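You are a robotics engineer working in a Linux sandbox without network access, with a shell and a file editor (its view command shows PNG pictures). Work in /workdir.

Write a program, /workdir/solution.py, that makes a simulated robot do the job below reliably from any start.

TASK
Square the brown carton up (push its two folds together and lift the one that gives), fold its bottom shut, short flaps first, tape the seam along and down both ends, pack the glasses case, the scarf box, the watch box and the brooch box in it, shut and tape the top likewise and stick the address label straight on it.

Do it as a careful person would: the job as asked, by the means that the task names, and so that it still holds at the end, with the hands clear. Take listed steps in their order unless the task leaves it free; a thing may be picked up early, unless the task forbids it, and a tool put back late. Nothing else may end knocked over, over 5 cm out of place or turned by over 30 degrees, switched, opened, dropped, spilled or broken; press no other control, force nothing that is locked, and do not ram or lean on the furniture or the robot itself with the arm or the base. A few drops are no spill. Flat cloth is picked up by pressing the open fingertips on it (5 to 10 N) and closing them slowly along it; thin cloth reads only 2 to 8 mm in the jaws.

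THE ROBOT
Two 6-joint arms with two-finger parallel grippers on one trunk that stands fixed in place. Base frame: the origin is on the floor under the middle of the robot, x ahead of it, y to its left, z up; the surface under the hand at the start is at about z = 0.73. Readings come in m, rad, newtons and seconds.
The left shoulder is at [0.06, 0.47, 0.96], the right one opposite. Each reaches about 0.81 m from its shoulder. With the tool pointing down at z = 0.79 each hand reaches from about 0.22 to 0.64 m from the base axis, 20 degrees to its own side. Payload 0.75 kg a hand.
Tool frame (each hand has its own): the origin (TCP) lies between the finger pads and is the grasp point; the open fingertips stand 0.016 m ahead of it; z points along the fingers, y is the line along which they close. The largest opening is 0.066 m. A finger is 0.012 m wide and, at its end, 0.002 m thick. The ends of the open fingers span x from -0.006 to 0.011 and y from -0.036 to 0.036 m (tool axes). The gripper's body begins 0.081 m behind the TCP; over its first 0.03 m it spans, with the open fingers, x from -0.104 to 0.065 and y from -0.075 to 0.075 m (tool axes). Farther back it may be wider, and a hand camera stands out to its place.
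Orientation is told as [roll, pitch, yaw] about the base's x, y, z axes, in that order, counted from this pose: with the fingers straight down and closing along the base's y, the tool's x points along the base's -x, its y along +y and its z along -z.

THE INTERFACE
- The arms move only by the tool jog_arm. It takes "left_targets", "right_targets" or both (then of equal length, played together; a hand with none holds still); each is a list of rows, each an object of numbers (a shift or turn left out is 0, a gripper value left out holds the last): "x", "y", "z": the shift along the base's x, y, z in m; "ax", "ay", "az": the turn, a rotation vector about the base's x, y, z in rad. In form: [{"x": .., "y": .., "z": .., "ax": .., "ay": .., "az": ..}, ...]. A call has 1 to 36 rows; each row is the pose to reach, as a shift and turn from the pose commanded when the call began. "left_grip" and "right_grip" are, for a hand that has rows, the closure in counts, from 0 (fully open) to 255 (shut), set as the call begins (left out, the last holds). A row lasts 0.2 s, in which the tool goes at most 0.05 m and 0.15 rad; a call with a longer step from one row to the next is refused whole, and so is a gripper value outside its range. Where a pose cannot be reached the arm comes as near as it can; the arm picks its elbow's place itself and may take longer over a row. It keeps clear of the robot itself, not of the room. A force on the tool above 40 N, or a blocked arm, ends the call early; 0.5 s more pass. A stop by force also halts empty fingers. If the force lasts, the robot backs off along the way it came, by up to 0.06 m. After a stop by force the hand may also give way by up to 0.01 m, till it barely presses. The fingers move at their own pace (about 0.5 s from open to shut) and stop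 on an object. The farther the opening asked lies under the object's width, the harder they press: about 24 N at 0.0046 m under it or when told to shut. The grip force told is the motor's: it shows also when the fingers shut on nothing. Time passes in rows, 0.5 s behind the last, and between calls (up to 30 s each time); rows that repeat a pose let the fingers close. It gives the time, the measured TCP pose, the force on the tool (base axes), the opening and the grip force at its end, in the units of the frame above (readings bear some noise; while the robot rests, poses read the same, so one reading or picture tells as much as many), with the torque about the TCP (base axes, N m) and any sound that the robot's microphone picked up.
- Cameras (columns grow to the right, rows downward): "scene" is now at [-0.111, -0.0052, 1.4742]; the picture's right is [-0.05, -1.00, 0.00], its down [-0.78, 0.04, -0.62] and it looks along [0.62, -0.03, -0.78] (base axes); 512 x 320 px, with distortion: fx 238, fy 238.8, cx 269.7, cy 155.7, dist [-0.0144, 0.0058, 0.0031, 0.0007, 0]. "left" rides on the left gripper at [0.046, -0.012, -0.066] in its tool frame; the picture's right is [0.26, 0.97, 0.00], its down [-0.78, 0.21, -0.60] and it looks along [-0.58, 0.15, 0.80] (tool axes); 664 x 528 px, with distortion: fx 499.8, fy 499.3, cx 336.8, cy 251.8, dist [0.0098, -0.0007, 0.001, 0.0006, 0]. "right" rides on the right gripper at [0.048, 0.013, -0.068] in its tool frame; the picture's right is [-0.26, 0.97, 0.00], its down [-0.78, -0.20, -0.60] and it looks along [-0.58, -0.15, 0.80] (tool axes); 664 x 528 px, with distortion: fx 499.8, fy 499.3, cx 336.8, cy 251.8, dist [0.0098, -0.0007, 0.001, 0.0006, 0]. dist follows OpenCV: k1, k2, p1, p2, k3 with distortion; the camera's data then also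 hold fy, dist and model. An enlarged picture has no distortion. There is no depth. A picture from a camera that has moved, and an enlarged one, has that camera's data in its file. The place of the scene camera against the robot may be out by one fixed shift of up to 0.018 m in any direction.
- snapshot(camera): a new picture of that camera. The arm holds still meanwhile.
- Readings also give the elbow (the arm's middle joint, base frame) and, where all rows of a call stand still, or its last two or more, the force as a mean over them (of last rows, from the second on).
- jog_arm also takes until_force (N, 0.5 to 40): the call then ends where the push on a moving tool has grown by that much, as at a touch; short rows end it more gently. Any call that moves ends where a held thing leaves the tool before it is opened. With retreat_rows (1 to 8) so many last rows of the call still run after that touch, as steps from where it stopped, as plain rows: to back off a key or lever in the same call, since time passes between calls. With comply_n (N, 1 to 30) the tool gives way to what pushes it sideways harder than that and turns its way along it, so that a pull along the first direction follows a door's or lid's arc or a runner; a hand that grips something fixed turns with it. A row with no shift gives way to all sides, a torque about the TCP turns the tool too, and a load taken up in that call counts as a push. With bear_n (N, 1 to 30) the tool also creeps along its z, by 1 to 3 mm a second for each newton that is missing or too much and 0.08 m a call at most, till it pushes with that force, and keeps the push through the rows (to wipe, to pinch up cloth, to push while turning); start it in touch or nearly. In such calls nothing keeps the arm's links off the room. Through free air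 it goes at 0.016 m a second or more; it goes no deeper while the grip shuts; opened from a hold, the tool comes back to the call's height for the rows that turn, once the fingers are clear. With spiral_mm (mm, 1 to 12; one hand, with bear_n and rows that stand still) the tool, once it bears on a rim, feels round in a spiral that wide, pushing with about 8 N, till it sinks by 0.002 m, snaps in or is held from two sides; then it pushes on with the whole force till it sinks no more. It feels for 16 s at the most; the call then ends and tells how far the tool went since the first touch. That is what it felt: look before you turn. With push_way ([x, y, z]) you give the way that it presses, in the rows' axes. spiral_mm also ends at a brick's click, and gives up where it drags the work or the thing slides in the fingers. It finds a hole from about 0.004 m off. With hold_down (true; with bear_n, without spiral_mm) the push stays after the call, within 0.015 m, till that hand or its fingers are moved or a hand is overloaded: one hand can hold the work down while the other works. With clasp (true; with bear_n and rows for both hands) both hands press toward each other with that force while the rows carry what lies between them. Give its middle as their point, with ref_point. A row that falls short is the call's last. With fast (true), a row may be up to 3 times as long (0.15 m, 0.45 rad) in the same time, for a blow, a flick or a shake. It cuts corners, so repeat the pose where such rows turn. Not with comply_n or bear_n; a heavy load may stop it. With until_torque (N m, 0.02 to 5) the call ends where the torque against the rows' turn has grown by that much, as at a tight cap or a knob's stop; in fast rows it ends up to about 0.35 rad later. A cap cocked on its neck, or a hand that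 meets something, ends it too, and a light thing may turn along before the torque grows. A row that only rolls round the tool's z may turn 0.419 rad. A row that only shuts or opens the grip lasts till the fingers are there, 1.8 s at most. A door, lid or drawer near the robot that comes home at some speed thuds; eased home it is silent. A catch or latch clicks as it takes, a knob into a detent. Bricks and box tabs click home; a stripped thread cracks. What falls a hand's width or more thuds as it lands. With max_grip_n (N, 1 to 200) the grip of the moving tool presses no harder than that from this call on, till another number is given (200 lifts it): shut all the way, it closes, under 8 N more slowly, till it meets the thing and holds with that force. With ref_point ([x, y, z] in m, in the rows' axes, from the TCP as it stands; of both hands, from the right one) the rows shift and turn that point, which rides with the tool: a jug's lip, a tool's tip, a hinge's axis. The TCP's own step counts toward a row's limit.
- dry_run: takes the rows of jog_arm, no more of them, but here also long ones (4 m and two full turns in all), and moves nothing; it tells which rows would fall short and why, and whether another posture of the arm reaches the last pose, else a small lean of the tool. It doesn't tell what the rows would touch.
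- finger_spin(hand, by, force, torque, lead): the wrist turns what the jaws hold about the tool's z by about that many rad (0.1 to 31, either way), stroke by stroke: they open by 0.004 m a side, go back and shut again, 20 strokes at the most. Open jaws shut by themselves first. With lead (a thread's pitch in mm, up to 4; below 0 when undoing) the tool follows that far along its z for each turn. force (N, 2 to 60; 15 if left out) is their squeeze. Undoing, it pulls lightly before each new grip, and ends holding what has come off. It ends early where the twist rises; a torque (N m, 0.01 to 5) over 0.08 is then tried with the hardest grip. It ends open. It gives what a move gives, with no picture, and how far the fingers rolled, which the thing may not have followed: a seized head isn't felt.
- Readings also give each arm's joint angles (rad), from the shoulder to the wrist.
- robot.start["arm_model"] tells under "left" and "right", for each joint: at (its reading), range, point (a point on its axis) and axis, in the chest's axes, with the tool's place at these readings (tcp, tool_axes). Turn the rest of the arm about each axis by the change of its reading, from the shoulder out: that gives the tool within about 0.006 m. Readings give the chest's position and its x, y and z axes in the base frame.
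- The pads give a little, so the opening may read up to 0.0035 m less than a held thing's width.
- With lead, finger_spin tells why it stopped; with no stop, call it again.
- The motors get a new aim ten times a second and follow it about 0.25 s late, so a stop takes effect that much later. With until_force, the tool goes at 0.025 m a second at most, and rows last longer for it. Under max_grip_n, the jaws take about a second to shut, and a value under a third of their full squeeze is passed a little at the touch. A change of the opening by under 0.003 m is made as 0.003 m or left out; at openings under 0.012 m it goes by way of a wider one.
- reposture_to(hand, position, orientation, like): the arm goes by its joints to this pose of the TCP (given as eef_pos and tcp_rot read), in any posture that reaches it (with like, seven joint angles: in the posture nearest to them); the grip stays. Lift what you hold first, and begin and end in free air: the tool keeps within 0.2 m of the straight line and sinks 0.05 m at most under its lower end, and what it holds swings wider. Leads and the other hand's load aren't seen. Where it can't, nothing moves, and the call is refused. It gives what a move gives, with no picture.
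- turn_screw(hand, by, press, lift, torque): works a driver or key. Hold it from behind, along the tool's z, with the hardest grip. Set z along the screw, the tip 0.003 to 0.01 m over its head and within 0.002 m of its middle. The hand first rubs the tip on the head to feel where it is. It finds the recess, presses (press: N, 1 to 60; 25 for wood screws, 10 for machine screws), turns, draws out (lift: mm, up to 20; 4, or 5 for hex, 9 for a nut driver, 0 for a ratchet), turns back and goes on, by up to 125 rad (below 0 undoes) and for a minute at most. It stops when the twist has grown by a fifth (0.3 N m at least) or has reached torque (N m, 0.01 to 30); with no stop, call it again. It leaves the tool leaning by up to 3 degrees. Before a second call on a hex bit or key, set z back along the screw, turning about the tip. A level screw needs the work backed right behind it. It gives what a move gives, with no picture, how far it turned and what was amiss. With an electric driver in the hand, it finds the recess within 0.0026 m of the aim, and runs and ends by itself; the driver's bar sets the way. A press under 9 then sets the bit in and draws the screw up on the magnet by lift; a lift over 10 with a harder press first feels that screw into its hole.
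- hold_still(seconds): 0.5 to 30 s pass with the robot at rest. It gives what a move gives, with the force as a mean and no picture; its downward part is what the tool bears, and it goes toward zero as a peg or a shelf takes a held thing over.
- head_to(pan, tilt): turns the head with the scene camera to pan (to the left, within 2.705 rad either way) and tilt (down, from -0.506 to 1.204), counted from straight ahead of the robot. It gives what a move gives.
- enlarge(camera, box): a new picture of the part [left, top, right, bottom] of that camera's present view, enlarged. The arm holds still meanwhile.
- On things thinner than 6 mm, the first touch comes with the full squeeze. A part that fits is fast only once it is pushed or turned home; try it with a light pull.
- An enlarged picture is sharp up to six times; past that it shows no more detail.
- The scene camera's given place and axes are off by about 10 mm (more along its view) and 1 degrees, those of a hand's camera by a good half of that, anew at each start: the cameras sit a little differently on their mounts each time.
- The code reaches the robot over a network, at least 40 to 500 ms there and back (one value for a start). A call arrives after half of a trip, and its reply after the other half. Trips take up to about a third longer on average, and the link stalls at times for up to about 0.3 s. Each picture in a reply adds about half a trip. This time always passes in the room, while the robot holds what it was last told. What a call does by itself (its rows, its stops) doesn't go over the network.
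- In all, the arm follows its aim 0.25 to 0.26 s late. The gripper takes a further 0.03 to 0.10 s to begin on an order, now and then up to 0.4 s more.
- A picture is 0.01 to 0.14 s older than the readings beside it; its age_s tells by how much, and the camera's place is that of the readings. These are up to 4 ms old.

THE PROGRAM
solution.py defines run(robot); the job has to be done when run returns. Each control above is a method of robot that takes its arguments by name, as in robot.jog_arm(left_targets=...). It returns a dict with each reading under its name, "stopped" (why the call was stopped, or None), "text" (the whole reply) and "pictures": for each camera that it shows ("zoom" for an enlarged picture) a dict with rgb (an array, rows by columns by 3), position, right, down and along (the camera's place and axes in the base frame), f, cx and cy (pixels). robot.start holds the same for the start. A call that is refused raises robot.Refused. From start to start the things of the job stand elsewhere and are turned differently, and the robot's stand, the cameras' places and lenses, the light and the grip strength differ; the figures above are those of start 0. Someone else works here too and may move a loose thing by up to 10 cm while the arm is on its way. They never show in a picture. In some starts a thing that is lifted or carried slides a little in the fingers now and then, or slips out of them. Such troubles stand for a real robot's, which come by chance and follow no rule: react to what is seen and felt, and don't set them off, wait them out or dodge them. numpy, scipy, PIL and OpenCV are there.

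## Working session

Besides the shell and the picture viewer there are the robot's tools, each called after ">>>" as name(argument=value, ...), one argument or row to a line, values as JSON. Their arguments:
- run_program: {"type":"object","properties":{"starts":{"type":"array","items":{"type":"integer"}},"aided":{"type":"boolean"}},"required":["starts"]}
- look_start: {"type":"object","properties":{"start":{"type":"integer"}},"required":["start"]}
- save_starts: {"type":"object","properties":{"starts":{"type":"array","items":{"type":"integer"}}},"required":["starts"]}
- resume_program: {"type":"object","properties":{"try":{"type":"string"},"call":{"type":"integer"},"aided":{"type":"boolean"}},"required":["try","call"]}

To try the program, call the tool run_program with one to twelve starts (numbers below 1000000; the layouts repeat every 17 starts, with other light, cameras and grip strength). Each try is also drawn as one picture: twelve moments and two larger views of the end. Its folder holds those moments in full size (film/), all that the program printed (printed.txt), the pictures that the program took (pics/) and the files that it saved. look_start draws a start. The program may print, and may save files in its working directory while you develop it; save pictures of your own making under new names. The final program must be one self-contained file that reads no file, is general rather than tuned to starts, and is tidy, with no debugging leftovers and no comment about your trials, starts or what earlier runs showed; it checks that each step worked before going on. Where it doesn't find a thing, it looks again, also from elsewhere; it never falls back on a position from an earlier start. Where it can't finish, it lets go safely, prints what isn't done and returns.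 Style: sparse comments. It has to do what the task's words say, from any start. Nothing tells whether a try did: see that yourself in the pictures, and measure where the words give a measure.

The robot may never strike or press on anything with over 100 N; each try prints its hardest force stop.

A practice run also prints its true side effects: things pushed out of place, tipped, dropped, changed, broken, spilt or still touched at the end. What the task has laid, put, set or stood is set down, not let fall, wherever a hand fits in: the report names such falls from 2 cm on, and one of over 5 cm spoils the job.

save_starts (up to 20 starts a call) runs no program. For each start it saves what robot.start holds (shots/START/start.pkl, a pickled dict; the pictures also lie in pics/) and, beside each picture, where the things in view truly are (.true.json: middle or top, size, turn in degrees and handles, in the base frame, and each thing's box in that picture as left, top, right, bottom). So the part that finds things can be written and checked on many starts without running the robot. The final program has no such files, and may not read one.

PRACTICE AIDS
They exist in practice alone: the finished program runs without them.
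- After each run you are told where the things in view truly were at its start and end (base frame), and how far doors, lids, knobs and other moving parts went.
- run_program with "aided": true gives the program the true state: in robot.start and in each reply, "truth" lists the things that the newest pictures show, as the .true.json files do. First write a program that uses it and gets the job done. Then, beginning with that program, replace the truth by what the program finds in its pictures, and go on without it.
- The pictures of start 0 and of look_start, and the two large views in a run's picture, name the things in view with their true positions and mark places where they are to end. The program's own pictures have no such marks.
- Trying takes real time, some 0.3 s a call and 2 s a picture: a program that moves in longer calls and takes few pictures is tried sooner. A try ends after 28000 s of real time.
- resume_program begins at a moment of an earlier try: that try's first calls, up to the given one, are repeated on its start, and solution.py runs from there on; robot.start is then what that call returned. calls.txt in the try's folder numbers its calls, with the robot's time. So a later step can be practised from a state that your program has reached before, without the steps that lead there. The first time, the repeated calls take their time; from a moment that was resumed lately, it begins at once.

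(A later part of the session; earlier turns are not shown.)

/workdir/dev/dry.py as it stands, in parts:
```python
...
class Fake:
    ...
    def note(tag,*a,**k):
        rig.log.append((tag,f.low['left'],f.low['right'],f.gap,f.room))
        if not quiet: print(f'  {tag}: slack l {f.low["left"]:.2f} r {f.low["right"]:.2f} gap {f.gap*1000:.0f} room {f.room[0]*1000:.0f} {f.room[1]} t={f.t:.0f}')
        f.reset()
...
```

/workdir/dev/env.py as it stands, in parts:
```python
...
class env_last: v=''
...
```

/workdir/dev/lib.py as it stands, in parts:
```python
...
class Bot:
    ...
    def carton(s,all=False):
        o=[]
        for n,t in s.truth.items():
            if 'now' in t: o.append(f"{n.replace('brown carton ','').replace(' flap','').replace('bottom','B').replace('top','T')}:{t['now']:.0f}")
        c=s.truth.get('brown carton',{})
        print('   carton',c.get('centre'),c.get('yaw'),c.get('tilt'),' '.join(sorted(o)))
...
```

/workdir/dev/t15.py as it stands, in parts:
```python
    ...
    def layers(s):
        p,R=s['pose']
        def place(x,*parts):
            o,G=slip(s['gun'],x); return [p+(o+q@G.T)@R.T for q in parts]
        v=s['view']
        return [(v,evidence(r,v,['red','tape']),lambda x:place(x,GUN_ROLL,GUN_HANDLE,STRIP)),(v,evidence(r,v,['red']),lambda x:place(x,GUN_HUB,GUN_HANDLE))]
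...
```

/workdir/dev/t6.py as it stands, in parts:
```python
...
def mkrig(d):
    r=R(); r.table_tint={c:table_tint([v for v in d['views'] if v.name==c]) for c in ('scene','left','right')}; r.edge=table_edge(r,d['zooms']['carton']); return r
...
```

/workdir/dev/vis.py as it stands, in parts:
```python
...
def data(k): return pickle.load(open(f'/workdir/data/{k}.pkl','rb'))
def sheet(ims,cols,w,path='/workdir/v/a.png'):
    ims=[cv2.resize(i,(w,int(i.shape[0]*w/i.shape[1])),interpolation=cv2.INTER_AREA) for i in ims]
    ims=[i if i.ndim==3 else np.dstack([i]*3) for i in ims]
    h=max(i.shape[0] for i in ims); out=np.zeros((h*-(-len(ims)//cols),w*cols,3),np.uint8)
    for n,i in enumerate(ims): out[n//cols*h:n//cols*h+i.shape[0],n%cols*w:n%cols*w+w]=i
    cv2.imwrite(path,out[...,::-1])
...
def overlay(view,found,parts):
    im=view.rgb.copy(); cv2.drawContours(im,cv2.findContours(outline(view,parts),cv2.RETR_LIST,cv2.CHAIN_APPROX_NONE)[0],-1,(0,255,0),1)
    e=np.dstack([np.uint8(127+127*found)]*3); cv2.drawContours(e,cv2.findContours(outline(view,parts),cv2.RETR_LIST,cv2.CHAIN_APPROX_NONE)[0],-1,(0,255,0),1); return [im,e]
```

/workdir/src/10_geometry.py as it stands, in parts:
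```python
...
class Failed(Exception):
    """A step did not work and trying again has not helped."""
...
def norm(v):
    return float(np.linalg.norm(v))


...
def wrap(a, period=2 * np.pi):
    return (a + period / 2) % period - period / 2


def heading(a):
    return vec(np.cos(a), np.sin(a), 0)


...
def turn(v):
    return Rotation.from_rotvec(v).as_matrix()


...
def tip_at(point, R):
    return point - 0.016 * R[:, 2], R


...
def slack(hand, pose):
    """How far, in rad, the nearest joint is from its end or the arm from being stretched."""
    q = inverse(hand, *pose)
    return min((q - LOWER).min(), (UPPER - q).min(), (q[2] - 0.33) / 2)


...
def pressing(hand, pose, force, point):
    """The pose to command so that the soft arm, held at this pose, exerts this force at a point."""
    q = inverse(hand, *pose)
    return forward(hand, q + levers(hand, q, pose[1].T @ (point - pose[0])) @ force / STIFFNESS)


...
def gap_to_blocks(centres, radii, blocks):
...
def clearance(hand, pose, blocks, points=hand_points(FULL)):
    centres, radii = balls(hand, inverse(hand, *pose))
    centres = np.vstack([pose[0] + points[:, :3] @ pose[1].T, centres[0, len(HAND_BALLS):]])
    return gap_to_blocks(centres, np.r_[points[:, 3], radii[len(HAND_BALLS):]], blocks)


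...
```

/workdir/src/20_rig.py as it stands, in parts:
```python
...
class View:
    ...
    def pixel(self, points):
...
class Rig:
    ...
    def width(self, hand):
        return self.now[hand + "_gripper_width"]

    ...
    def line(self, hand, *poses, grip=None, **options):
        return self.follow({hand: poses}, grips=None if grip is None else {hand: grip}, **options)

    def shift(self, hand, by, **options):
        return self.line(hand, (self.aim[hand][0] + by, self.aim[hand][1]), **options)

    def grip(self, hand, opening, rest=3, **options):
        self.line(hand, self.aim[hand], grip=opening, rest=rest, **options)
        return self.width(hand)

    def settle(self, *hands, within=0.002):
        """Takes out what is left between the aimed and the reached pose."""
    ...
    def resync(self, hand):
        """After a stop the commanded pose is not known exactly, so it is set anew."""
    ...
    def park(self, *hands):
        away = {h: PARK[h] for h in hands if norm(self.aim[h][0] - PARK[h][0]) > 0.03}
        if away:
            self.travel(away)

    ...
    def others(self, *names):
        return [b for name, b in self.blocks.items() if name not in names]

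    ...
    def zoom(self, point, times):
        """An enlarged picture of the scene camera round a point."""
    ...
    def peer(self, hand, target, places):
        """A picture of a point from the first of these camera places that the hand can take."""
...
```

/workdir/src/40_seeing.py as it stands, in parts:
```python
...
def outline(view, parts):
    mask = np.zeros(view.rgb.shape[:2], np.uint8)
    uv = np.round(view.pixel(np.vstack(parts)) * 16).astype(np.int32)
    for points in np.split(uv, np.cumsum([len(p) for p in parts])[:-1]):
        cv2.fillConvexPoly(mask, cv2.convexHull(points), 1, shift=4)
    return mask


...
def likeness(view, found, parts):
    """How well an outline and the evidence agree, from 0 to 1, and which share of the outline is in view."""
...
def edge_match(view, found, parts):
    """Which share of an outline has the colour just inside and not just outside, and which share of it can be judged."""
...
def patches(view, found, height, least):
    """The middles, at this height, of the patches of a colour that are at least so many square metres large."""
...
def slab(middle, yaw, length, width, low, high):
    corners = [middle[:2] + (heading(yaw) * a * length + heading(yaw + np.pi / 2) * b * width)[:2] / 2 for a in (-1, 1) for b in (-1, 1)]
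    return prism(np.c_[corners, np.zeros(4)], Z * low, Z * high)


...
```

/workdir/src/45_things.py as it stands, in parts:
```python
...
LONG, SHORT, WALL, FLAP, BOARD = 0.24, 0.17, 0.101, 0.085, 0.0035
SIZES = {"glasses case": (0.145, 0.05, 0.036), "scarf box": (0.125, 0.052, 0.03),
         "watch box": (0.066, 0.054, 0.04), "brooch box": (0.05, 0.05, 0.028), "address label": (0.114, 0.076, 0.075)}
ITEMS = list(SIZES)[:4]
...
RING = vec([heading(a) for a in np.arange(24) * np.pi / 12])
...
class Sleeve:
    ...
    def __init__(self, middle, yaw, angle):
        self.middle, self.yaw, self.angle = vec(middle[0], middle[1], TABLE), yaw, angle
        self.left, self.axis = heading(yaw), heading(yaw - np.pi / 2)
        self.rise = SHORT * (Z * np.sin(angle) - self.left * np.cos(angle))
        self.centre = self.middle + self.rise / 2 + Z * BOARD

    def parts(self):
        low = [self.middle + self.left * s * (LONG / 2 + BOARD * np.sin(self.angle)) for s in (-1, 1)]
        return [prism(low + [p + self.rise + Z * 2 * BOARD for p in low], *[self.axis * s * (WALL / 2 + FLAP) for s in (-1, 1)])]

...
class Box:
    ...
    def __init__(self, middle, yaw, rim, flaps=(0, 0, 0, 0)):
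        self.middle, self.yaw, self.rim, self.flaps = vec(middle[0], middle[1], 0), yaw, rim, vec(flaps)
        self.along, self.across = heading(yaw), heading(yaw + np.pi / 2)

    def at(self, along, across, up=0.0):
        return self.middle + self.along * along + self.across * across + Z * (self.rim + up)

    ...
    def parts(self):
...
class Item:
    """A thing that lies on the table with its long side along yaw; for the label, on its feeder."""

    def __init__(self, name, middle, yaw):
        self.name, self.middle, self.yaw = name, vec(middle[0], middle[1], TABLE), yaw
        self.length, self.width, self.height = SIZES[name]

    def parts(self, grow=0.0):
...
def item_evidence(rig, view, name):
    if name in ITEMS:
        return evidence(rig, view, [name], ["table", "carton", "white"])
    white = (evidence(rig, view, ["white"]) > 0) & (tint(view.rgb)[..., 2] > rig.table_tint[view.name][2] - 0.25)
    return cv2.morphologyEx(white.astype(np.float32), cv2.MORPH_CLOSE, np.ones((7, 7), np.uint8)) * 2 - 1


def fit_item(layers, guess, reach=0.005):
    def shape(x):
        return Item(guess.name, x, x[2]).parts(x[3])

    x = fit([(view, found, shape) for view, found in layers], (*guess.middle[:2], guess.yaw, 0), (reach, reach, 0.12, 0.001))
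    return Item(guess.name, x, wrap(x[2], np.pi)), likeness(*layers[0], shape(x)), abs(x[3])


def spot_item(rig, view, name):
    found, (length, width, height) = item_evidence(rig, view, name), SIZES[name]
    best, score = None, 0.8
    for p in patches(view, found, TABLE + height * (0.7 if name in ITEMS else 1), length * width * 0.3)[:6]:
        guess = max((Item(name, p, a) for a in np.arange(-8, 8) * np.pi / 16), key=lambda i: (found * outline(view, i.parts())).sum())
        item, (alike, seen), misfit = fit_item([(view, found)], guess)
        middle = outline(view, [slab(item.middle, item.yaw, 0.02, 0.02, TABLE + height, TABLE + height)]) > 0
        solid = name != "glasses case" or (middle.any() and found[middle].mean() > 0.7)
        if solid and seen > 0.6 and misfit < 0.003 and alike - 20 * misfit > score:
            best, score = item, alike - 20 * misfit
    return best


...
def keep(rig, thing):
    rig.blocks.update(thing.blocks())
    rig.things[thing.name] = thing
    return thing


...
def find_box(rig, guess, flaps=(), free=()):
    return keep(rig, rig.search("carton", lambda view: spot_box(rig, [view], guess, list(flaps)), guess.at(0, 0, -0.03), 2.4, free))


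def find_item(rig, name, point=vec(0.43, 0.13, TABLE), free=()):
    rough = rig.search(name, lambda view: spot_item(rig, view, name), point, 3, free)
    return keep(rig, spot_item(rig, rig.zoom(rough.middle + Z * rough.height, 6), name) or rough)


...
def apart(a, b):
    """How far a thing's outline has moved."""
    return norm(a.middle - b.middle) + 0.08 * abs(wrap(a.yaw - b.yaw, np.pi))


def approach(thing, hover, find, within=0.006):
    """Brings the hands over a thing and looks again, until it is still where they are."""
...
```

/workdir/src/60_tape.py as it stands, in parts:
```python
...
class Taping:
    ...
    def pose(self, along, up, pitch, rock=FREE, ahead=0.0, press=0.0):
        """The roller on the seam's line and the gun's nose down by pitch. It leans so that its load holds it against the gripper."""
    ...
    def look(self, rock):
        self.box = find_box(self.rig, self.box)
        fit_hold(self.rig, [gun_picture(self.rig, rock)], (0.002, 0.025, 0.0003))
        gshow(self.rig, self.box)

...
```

View /workdir/v/a.png

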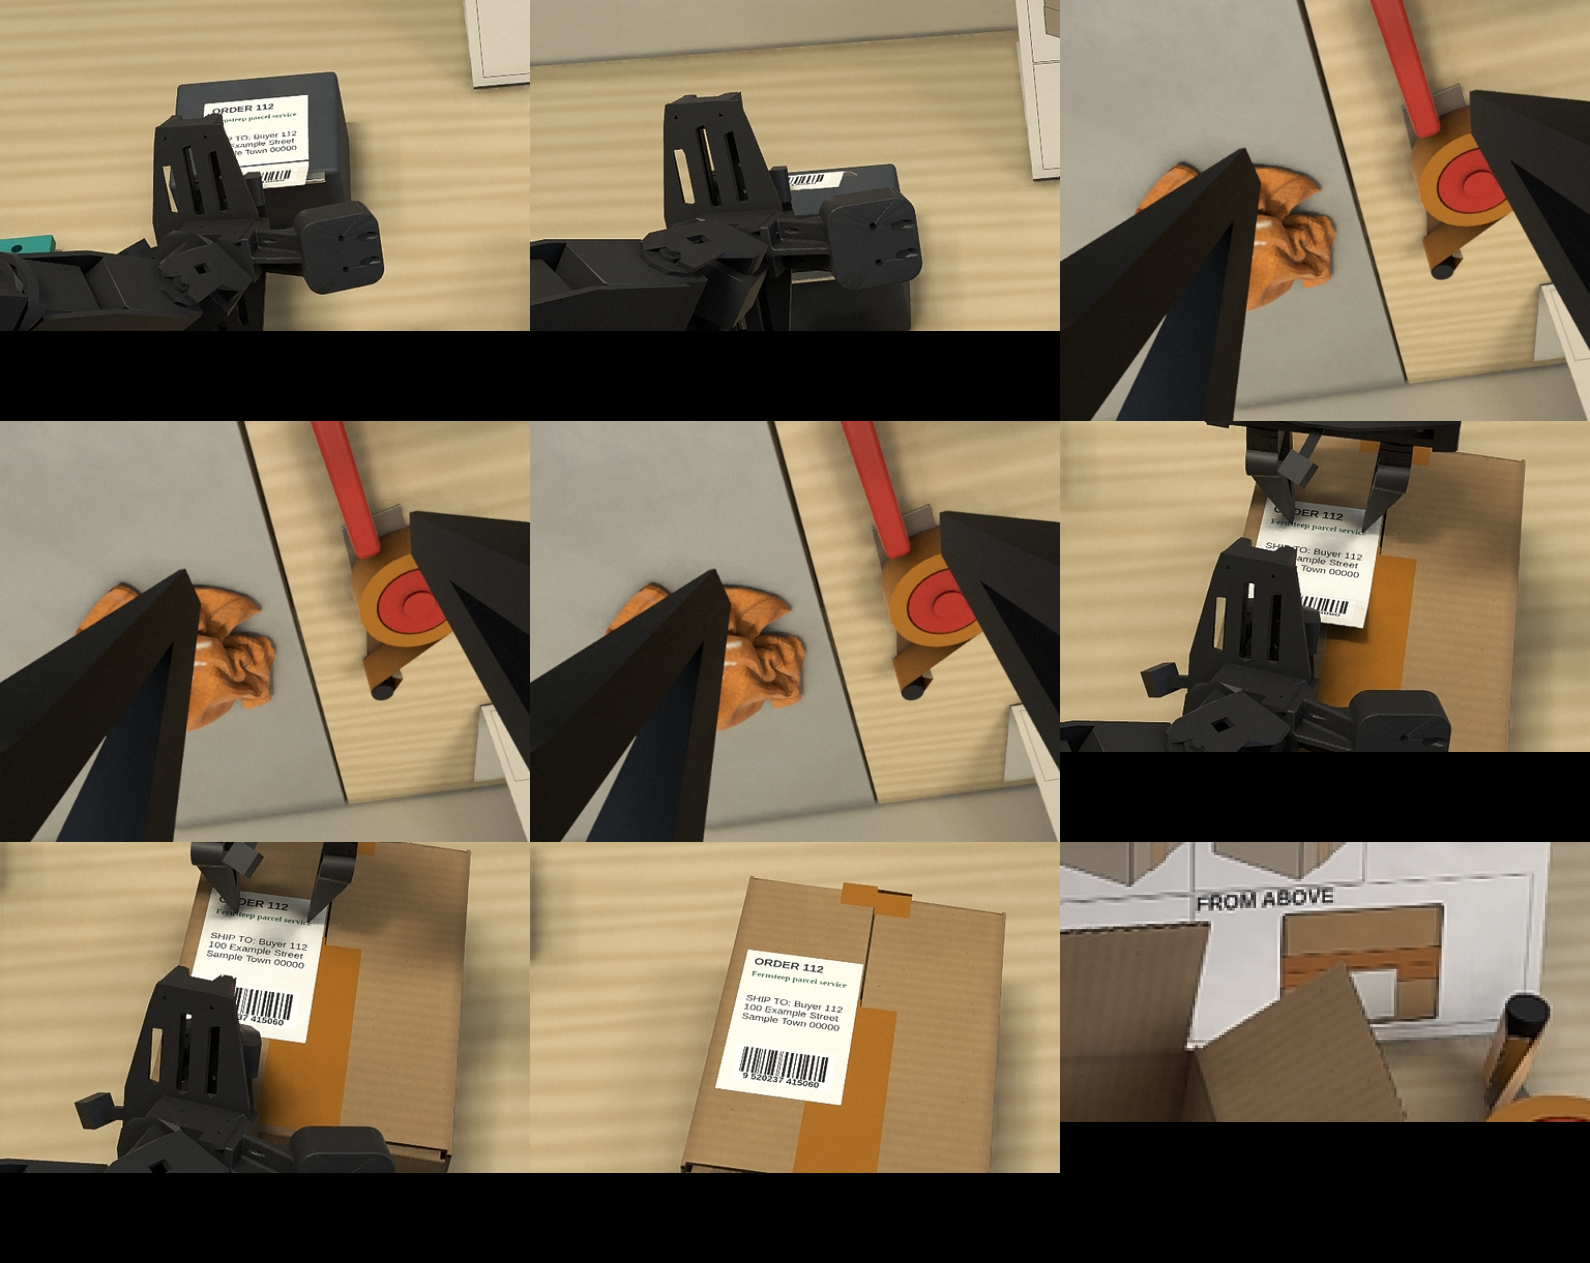

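```bash
cd /workdir && cat > src/70_pack.py <<'E'


# Packing

SLOTS = {"glasses case": (-0.035, 0.034), "scarf box": (-0.042, -0.034), "watch box": (0.07, -0.034), "brooch box": (0.078, 0.034)}
ITEM_GRIP = 8
FLOOR = TABLE + 2 * BOARD


def item_grasp(item, turned, tilt, offset=0.0, skew=0.0, roll=0.0):
    """The hand on an item, leaning by tilt toward its camera's side. Skew and roll go when the jaws shut."""
    R = rz(item.yaw + turned + skew + np.pi) @ DOWN @ ry(tilt) @ rx(roll)
    pad = item.middle + heading(item.yaw + turned) * offset + Z * (item.height - 0.012)
    return pad - 0.008 * R[:, 2], R


def holds(item, tilts, loose=False):
    turns = np.arange(0, 2 * np.pi, np.pi / 2 if item.length == item.width else np.pi)
    offsets = (0, -0.02, 0.02, -0.035, 0.035) if item.length > 0.1 else (0,)
    misfits = itertools.product(offsets, rad((0, -10, 10)), rad((0, -7, 7, -13, 13))) if loose else [(0, 0, 0)]
    return sorted(((t, rad(a), *m) for m in misfits for t in turns for a in tilts),
                  key=lambda h: abs(h[1]) + 15 * abs(h[2]) + 2 * abs(h[3]) + 3 * abs(h[4]))


def fits(hand, pose, blocks, margin=0.003):
    """Whether the hand can come straight down to this pose."""
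    return min(slack(hand, (pose[0] + Z * up, pose[1])) for up in (0, 0.07)) > 0.06 and clearance(hand, pose, blocks) > margin


def packing_hold(item, blocks, margin=0.003):
    ways = holds(item, (0, 10, 20))[::1 if item.length > 0.1 else -1]
    return next((h for h in ways if fits("right", item_grasp(item, *h), blocks, margin)), None)


def relay(rig, item, loose):
    """A hand, its hold and a free place for the item, from where the right hand can pack it."""
    blocks = rig.others(item.name)
    grips = [(hand, hold) for hold in holds(item, (0, 10, -10, 20, -20, 30, -30, -40), loose) for hand in HANDS
             if fits(hand, item_grasp(item, *hold), blocks, 0.001 if loose else 0.003)][:40]
    places = [item.moved((x, y), a) for x in np.arange(rig.edge + 0.035, 0.47, 0.02) for y in np.arange(-0.02, 0.17, 0.02)
              for a in np.arange(8) * np.pi / 8] if grips else []
    standing = rig.others(item.name, "table")
    places = [p for p in places if p.skin()[:, 0].min() > rig.edge - 0.015 and gap_to_blocks(p.skin(), 0.016, standing) > 0
              and packing_hold(p, blocks, 0.008)]
    places.sort(key=lambda p: norm((p.middle - vec(rig.edge + 0.07, 0.06, TABLE)) * (1, 0.7, 0)))
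    for (hand, hold), place, flip in itertools.product(grips, places, (0, np.pi)):
        place = item.moved(place.middle, place.yaw + flip)
        if fits(hand, item_grasp(place, *hold[:3]), blocks):
            return hand, hold, place
    return None


def shoving(item, turned, tilt, move=0 * Z, up=0.0):
    """Fingertips on an item's top, one behind the other along it."""
    return tip_at(item.middle + move + Z * (item.height + up), rz(item.yaw + turned + np.pi / 2) @ DOWN @ ry(tilt))


def shove(rig, items):
    """An item, a hand, its hold and the move that gives the item most room."""
    options = []
    for item, way, far in itertools.product(items, RING, (0.02, 0.04, 0.06)):
        standing, skin = rig.others(item.name, "table"), item.skin()
        gaps = [gap_to_blocks(skin + way * far * t, 0, standing) for t in (0, 0.25, 0.5, 0.75, 1)]
        if min(gaps) > min(gaps[0], 0) - 0.002 and item.middle[0] + way[0] * far > rig.edge + 0.04:
            options.append((min(gaps[-1], 0.022) - min(gaps[0], 0.022) - 0.05 * far - 0.005 * way[0], item, way * far))
    for _, item, move in sorted(options, key=lambda o: -o[0]):
        for tilt, turned, hand in itertools.product(rad((0, 12, -12)), (0, np.pi), HANDS):
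            if all(fits(hand, shoving(item, turned, tilt, m), rig.others(item.name)) for m in (0 * Z, move)):
                return item, hand, (turned, tilt), move
    raise Failed("there is no way to take the " + " or the ".join(i.name for i in items))


def hover_over(rig, hand, item, pose, opening):
    """Brings the hand over an item. Gives the item as the hand's camera sees it, if it is still there."""
    rig.park(HANDS[1 - HANDS.index(hand)])
    rig.go(hand, (pose[0] + Z * 0.06, pose[1]), grip=opening)
    view = rig.look(hand)
    found = item_evidence(rig, view, item.name)
    seen = fit_item([(view, found)], item, 0.003, stay=40)[0]
    print("   hover", (seen.middle - item.middle)[:2] * 1000, np.degrees(seen.yaw - item.yaw), edge_match(view, found, seen.parts()))
    if min(edge_match(view, found, seen.parts()) - vec(0.85, 0.1)) < 0:
        seen = find_item(rig, item.name, item.middle, [hand])
        seen = seen.moved(seen.middle, item.yaw + wrap(seen.yaw - item.yaw, item.period))
    return seen if apart(seen, item) < 0.008 else None


def make_room(rig, item, hand, hold, move):
    def tips(at, up=0.0, press=0.0):
        p, R = shoving(item, *hold, at, up)
        return pressing(hand, (p, R), -Z * press, p + 0.016 * R[:, 2])

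    if hover_over(rig, hand, item, tips(0 * Z), item.length * 0.4):
        rig.line(hand, tips(0 * Z, 0.01), speed=0.02)
        rig.settle(hand)
        rig.line(hand, tips(0 * Z), tips(0 * Z, 0, 4), tips(move * (1 + 0.012 / norm(move)), 0, 4), speed=0.007, rest=2)
        rig.line(hand, tips(move, 0, 4), tips(move), tips(move, 0.06), speed=0.012)


def corners_in_hand(item, hold):
    p, R = item_grasp(item, *hold[:3])
    return (slab(item.middle, item.yaw, item.length, item.width, TABLE, TABLE + item.height) - p) @ R


def slot_pose(box, item, hold):
    """The hand leans away from the walls: the long things go to the near end and the small ones to the far end."""
    along, across = SLOTS[item.name]
    small = along > 0
    R = turn(box.along * rad(12) * np.sign(across)) @ rz(box.yaw + np.pi * small) @ DOWN @ ry(max(hold[1], rad(21) * small))
    corners = corners_in_hand(item, hold) @ R.T
    point = box.at(along, across) - corners.mean(0)
    return vec(point[0], point[1], FLOOR + 0.004 - corners[:, 2].min()), R


def holding(rig, hand):
    return len(rig.load[hand]) > 0 and rig.width(hand) > 0.012


def take(rig, hand, item, hold):
    """Tells whether the item is in the hand."""
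    item = hover_over(rig, hand, item, item_grasp(item, *hold), FULL)
    if not item:
        return False
    p, R = item_grasp(item, *hold)
    rig.line(hand, (p + Z * 0.03, R), speed=0.02)
    rig.settle(hand, within=0.0015)
    rig.line(hand, (p, R), speed=0.01, rest=1)
    rig.note("touch")
    if rig.pose(hand)[0][2] > p[2] + 0.007 or abs(rig.grip(hand, 0, rest=8, max_grip_n=ITEM_GRIP) - item.width) > 0.007:
        rig.grip(hand, FULL)
        rig.line(hand, (p + Z * 0.07, R), speed=0.02)
        return False
    corners = corners_in_hand(item, hold)
    rig.load[hand] = [np.c_[[corners[[0, 1, 4, 5]].mean(0), corners.mean(0), corners[[2, 3, 6, 7]].mean(0)], np.full(3, 0.03)]]
    del rig.blocks[item.name]
    rig.line(hand, (p + Z * 0.07, R), speed=0.015)
    rig.note("lifted")
    return True


def let_go(rig, hand, item):
    if not holding(rig, hand):
        raise Failed(f"the {item.name} has left the hand")
    rig.grip(hand, min(item.width + 0.009, FULL), rest=3)
    rig.load[hand] = ()


def put_down(rig, hand, place, hold):
    p, R = item_grasp(place, *hold[:3])
    rig.go(hand, (p + Z * 0.07, R), pace=0.7)
    rig.line(hand, (p + Z * 0.015, R), speed=0.015)
    rig.settle(hand)
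    rig.line(hand, (p + Z * 0.001, R), speed=0.008)
    let_go(rig, hand, keep(rig, place))
    rig.line(hand, (p + Z * 0.07, R), speed=0.02)


def put_in(rig, item, hold):
    def over(box):
        p, R = slot_pose(box, item, hold)
        inward = box.at(0, 0) - box.at(*(SLOTS[item.name] * vec(0.4, 0.7)))
        return vec(p[0], p[1], box.rim + FLAP + 0.06) + inward, R

    box = approach(rig.things["carton"], lambda b: rig.go("right", over(b), pace=0.7), lambda b: find_box(rig, b))
    (high, _), (p, R) = over(box), slot_pose(box, item, hold)
    rig.line("right", (high - Z * 0.02, R), speed=0.015)
    rig.settle("right")
    rig.line("right", (high - Z * 0.09, R), (p + Z * 0.05, R), speed=0.015)
    rig.settle("right")
    rig.line("right", (p, R), speed=0.008, rest=1)
    rig.note("in")
    if rig.pose("right")[0][2] > p[2] + 0.015:
        raise Failed(f"the {item.name} does not go down into the carton")
    let_go(rig, "right", item)
    del rig.things[item.name]
    rig.line("right", (p + Z * 0.04, R), (high - Z * 0.09, R), (high, R), speed=0.02)
    rig.note("out")


def carry(rig, hand, item, hold, place=None):
    """Takes an item to a place on the table or into the carton; after a hitch it is tried again or set back."""
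    if not take(rig, hand, item, hold):
        return
    for goal in (place, place, item):
        try:
            return put_down(rig, hand, goal, hold) if goal else put_in(rig, item, hold)
        except Failed as trouble:
            if not holding(rig, hand):
                raise
            print("Carrying on:", trouble)
            rig.resync(hand)
            rig.shift(hand, Z * max(0.97 - rig.aim[hand][0][2], 0), speed=0.02)
    raise Failed(f"the {item.name} cannot be set down")


def seen_inside(rig, name):
    box = rig.things["carton"]
    inside = [slab(box.middle, box.yaw, LONG, SHORT, TABLE, box.rim)]
    view = rig.peer("right", box.at(0, 0, -WALL), [box.at(*at) for at in ((0, 0, 0.22), (-0.03, -0.03, 0.22), (0, -0.06, 0.25))])
    rig.park("right")
    return bool(view and patches(view, item_evidence(rig, view, name) * outline(view, inside), FLOOR + 0.03, 0.0008))


def items_left(rig):
    """Looks for the items that have not been packed. One that has slipped from the hand may lie in the carton."""
    view = rig.zoom(vec(0.43, 0.1, TABLE), 3)
    for name in [n for n in ITEMS if n in rig.things]:
        item = spot_item(rig, view, name)
        if item:
            keep(rig, item)
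        elif name not in rig.blocks and seen_inside(rig, name):
            del rig.things[name]
        else:
            find_item(rig, name, rig.things[name].middle, HANDS)
    return sorted((rig.things[n] for n in ITEMS if n in rig.things), key=lambda i: norm(i.middle - vec(rig.edge + 0.04, 0.05, TABLE)))


def pack_next(rig, items):
    for item in items:
        hold = packing_hold(item, rig.others(item.name))
        if hold:
            print("pack", item.name, np.degrees(hold))
            return carry(rig, "right", item, hold)
    for loose, item in itertools.product((False, True), items):
        plan = relay(rig, item, loose)
        if plan:
            print("relay", item.name, plan[0], np.degrees(plan[1]), plan[2].middle, np.degrees(plan[2].yaw))
            carry(rig, plan[0], item, *plan[1:])
            return rig.park(plan[0])
    plan = shove(rig, items)
    print("shove", plan[0].name, plan[1:])
    make_room(rig, *plan)
    return rig.park(*HANDS)


def pack(rig):
    for _ in range(20):
        if not set(ITEMS) & set(rig.things):
            return
        items = items_left(rig)
        if items:
            pack_next(rig, items)
    raise Failed("the items cannot all be taken")
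E
python - <<'E'
p='/workdir/src/45_things.py'; s=open(p).read()
s=s.replace('''    def __init__(self, name, middle, yaw):
        self.name, self.middle, self.yaw = name, vec(middle[0], middle[1], TABLE), yaw
        self.length, self.width, self.height = SIZES[name]
''','''    def __init__(self, name, middle, yaw, size=None):
        self.name, self.middle, self.yaw, self.size = name, vec(middle[0], middle[1], TABLE), yaw, size or SIZES[name]
        self.length, self.width, self.height = self.size
        self.period = np.pi / 2 if self.length == self.width else np.pi

    def moved(self, middle, yaw):
        return Item(self.name, middle, yaw, self.size)

    def skin(self):
        spots = vec([(u * self.length / 2, v * self.width / 2, 0.01) for u in np.linspace(-1, 1, 9) for v in (-1, 0, 1)])
        return self.middle + spots @ rz(self.yaw).T
''')
s=s.replace('''def fit_item(layers, guess, reach=0.005):
    def shape(x):
        return Item(guess.name, x, x[2]).parts(x[3])

    x = fit([(view, found, shape) for view, found in layers], (*guess.middle[:2], guess.yaw, 0), (reach, reach, 0.12, 0.001))
    return Item(guess.name, x, wrap(x[2], np.pi)), likeness(*layers[0], shape(x)), abs(x[3])


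def spot_item(rig, view, name):
    found, (length, width, height) = item_evidence(rig, view, name), SIZES[name]
    best, score = None, 0.8
    for p in patches(view, found, TABLE + height * (0.7 if name in ITEMS else 1), length * width * 0.3)[:6]:
        guess = max((Item(name, p, a) for a in np.arange(-8, 8) * np.pi / 16), key=lambda i: (found * outline(view, i.parts())).sum())
        item, (alike, seen), misfit = fit_item([(view, found)], guess)
        middle = outline(view, [slab(item.middle, item.yaw, 0.02, 0.02, TABLE + height, TABLE + height)]) > 0
        solid = name != "glasses case" or (middle.any() and found[middle].mean() > 0.7)
        if solid and seen > 0.6 and misfit < 0.003 and alike - 20 * misfit > score:
            best, score = item, alike - 20 * misfit
    return best
''','''def fit_item(view, found, guess, reach=0.005, stay=0.0):
    """The item, how well it fits and how much of it is seen, and by how much its size seems off."""
    def shape(x):
        return guess.moved(x, x[2]).parts(x[3])

    x = fit([(view, found, shape)], (*guess.middle[:2], guess.yaw, 0), (reach, reach, 24 * reach, 0.001), stay=stay)
    return guess.moved(x, x[2]), likeness(view, found, shape(x)), abs(x[3])


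def spot_item(rig, view, name):
    """Finds the best fit among the patches of the item's colour; failing a good one, also for the item on its side."""
    found, (length, width, height) = item_evidence(rig, view, name), SIZES[name]
    best, score = None, 0.8
    for size in [(length, width, height), (length, height, width)][:1 + (name in ITEMS)]:
        for p in patches(view, found, TABLE + size[2] * (0.7 if name in ITEMS else 1), length * width * 0.3)[:6]:
            guess = max((Item(name, p, a, size) for a in np.arange(-8, 8) * np.pi / 16),
                        key=lambda i: (found * outline(view, i.parts())).sum())
            item, (alike, seen), misfit = fit_item(view, found, guess)
            middle = outline(view, [slab(item.middle, item.yaw, 0.02, 0.02, TABLE + size[2], TABLE + size[2])]) > 0
            solid = name != "glasses case" or (middle.any() and found[middle].mean() > 0.7)
            if solid and seen > 0.6 and misfit < 0.003 and alike - 20 * misfit > score:
                best, score = item.moved(item.middle, wrap(item.yaw, np.pi)), alike - 20 * misfit
        if score > 0.91:
            break
        score += 0.03
    return best
''')
open(p,'w').write(s)
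p='/workdir/src/70_pack.py'; s=open(p).read()
s=s.replace('fit_item([(view, found)], item, 0.003, stay=40)','fit_item(view, found, item, 0.003, stay=40)')
s=s.replace('np.pi / 2 if item.length == item.width else np.pi)','item.period)')
open(p,'w').write(s)
E
cd dev && cat > t20.py <<'E'
from dry import *
from t6 import mkrig
import sys
for k in range(16):
    d=data(k); 
    for w in list(d['zooms'].values()): w.shares=None
    r=mkrig(d); o=''
    old=pickle.load(open(f'/workdir/data/lay{k}.pkl','rb'))[0]
    for n in ITEMS:
        env_last.best=[]
        i=spot_item(r,d['zooms']['items'],n); o+=f' | {((i.middle-old[n].middle)[:2]*1000).round(1)} {i.height==SIZES[n][2]} {likeness(d["zooms"]["items"],item_evidence(r,d["zooms"]["items"],n),i.parts())[0]:.2f}' if i else ' | None'
    print(k,o)
    os.remove(f'/workdir/data/lay{k}.pkl')
E
python t20.py
```

```text
0  | [-0.6  0.4] True 0.97 | [ 0. -0.] True 0.90 | [0.1 0.1] True 0.82 | [0. 0.] True 0.90
1  | [-0.1 -0. ] True 0.98 | [-0. -0.] True 0.90 | [0. 0.] True 0.89 | [-0. -0.] True 0.91
2  | [-0.3 -0.2] True 0.96 | [0.1 0.2] True 0.94 | [0. 0.] True 0.80 | [-0. -0.] True 0.89
3  | [-0.6 -0.3] True 0.97 | [-0.1  0.2] True 0.89 | [0. 0.] True 0.89 | [ 0. -0.] True 0.93
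4  | [-0.1 -0. ] True 0.96 | [0. 0.] True 0.90 | [-0.2  0.4] True 0.90 | [0. 0.] True 0.93
5  | [1.2 4.3] True 0.98 | [-0.1 -0. ] True 0.90 | [0. 0.] True 0.78 | [-0.1  0.2] True 0.90
6  | [-0.3  0.4] True 0.96 | [-0. -0.] True 0.92 | [-0.1  0. ] True 0.93 | [ 0. -0.] True 0.93
7  | [-0.3  0.2] True 0.98 | [-0.1 -0. ] True 0.94 | None | [0. 0.] True 0.94
8  | [-0.1 -0. ] True 0.96 | [ 0.1 -0.9] True 0.93 | [ 0. -0.] True 0.91 | [0. 0.] True 0.91
9  | [-0.  0.] True 0.97 | [0. 0.] True 0.90 | [-0. -0.] True 0.85 | [-0.  0.] True 0.93
10  | [-0.2 -0.1] True 0.97 | [0. 0.] True 0.92 | [ 0.1 -0. ] True 0.91 | [-0.  0.] True 0.93
11  | [-0.2  0.8] True 0.96 | [-0.  -0.1] True 0.91 | [ 0. -0.] True 0.82 | [0. 0.] True 0.91
12  | [-0.2 -0. ] True 0.98 | [-0.1 -0. ] True 0.91 | [-0. -0.] True 0.83 | [ 0. -0.] True 0.92
13  | [ 0. -0.] True 0.97 | [-0.1  0. ] True 0.91 | [ 0.1 -0. ] True 0.87 | [0. 0.] True 0.92
14  | [0. 0.] True 1.00 | [ 0. -0.] True 0.91 | [0. 0.] True 0.85 | [0. 0.] True 0.94
15  | [0.3 0.1] True 0.97 | [-0.1 -0. ] True 0.89 | [ 0.2 -0.2] True 0.96 | [ 0.  -0.1] True 0.93
```

```bash
cd /workdir/dev && cat > t21.py <<'E'
from dry import *
from t6 import mkrig
ims=[]
for k,n in ((7,'watch box'),(5,'watch box'),(2,'watch box'),(0,'watch box'),(5,'glasses case'),(1,'scarf box'),(2,'brooch box'),(11,'watch box')):
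    d=data(k)
    for w in list(d['zooms'].values()): w.shares=None
    r=mkrig(d); v=d['zooms']['items']; T=d['truth'][n]; f=item_evidence(r,v,n)
    i,l,m=fit_item(v,f,spot_item(r,v,n) or Item(n,T['centre'],rad(T['yaw']))); print(k,n,vec(l),m,edge_match(v,f,i.parts()))
    u,w=v.pixel(i.middle).astype(int); ims+=[np.pad(a,((80,80),(80,80),(0,0)))[w:w+140,u:u+160] for a in overlay(v,f,i.parts())]
sheet(ims,4,360)
E
python t21.py
```

```text
7 watch box [0.881 0.555] 0.0009125631690565072 (np.float64(0.9565452892204909), np.float64(0.5490920711351182))
5 watch box [0.866 0.839] 0.004312502788082321 (np.float64(0.9288973032943283), np.float64(0.687782810328354))
2 watch box [0.878 0.835] 0.0017657481737606323 (np.float64(0.9660408859742993), np.float64(0.8799734642331055))
0 watch box [0.872 0.624] 0.0015140928263519893 (np.float64(0.9574244457782882), np.float64(0.5265276033577921))
5 glasses case [0.995 0.837] 0.0005766841053160767 (np.float64(0.9996848808613972), np.float64(0.792902508664854))
1 scarf box [0.992 0.934] 0.0014857574293994256 (np.float64(0.9960312660318825), np.float64(0.9362715656734644))
2 brooch box [0.991 0.952] 0.001364693577756975 (np.float64(0.9964913563174181), np.float64(0.9630736822911248))
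11 watch box [0.897 0.833] 0.0016843976723173025 (np.float64(0.9723372868857015), np.float64(0.8940778597879687))
```

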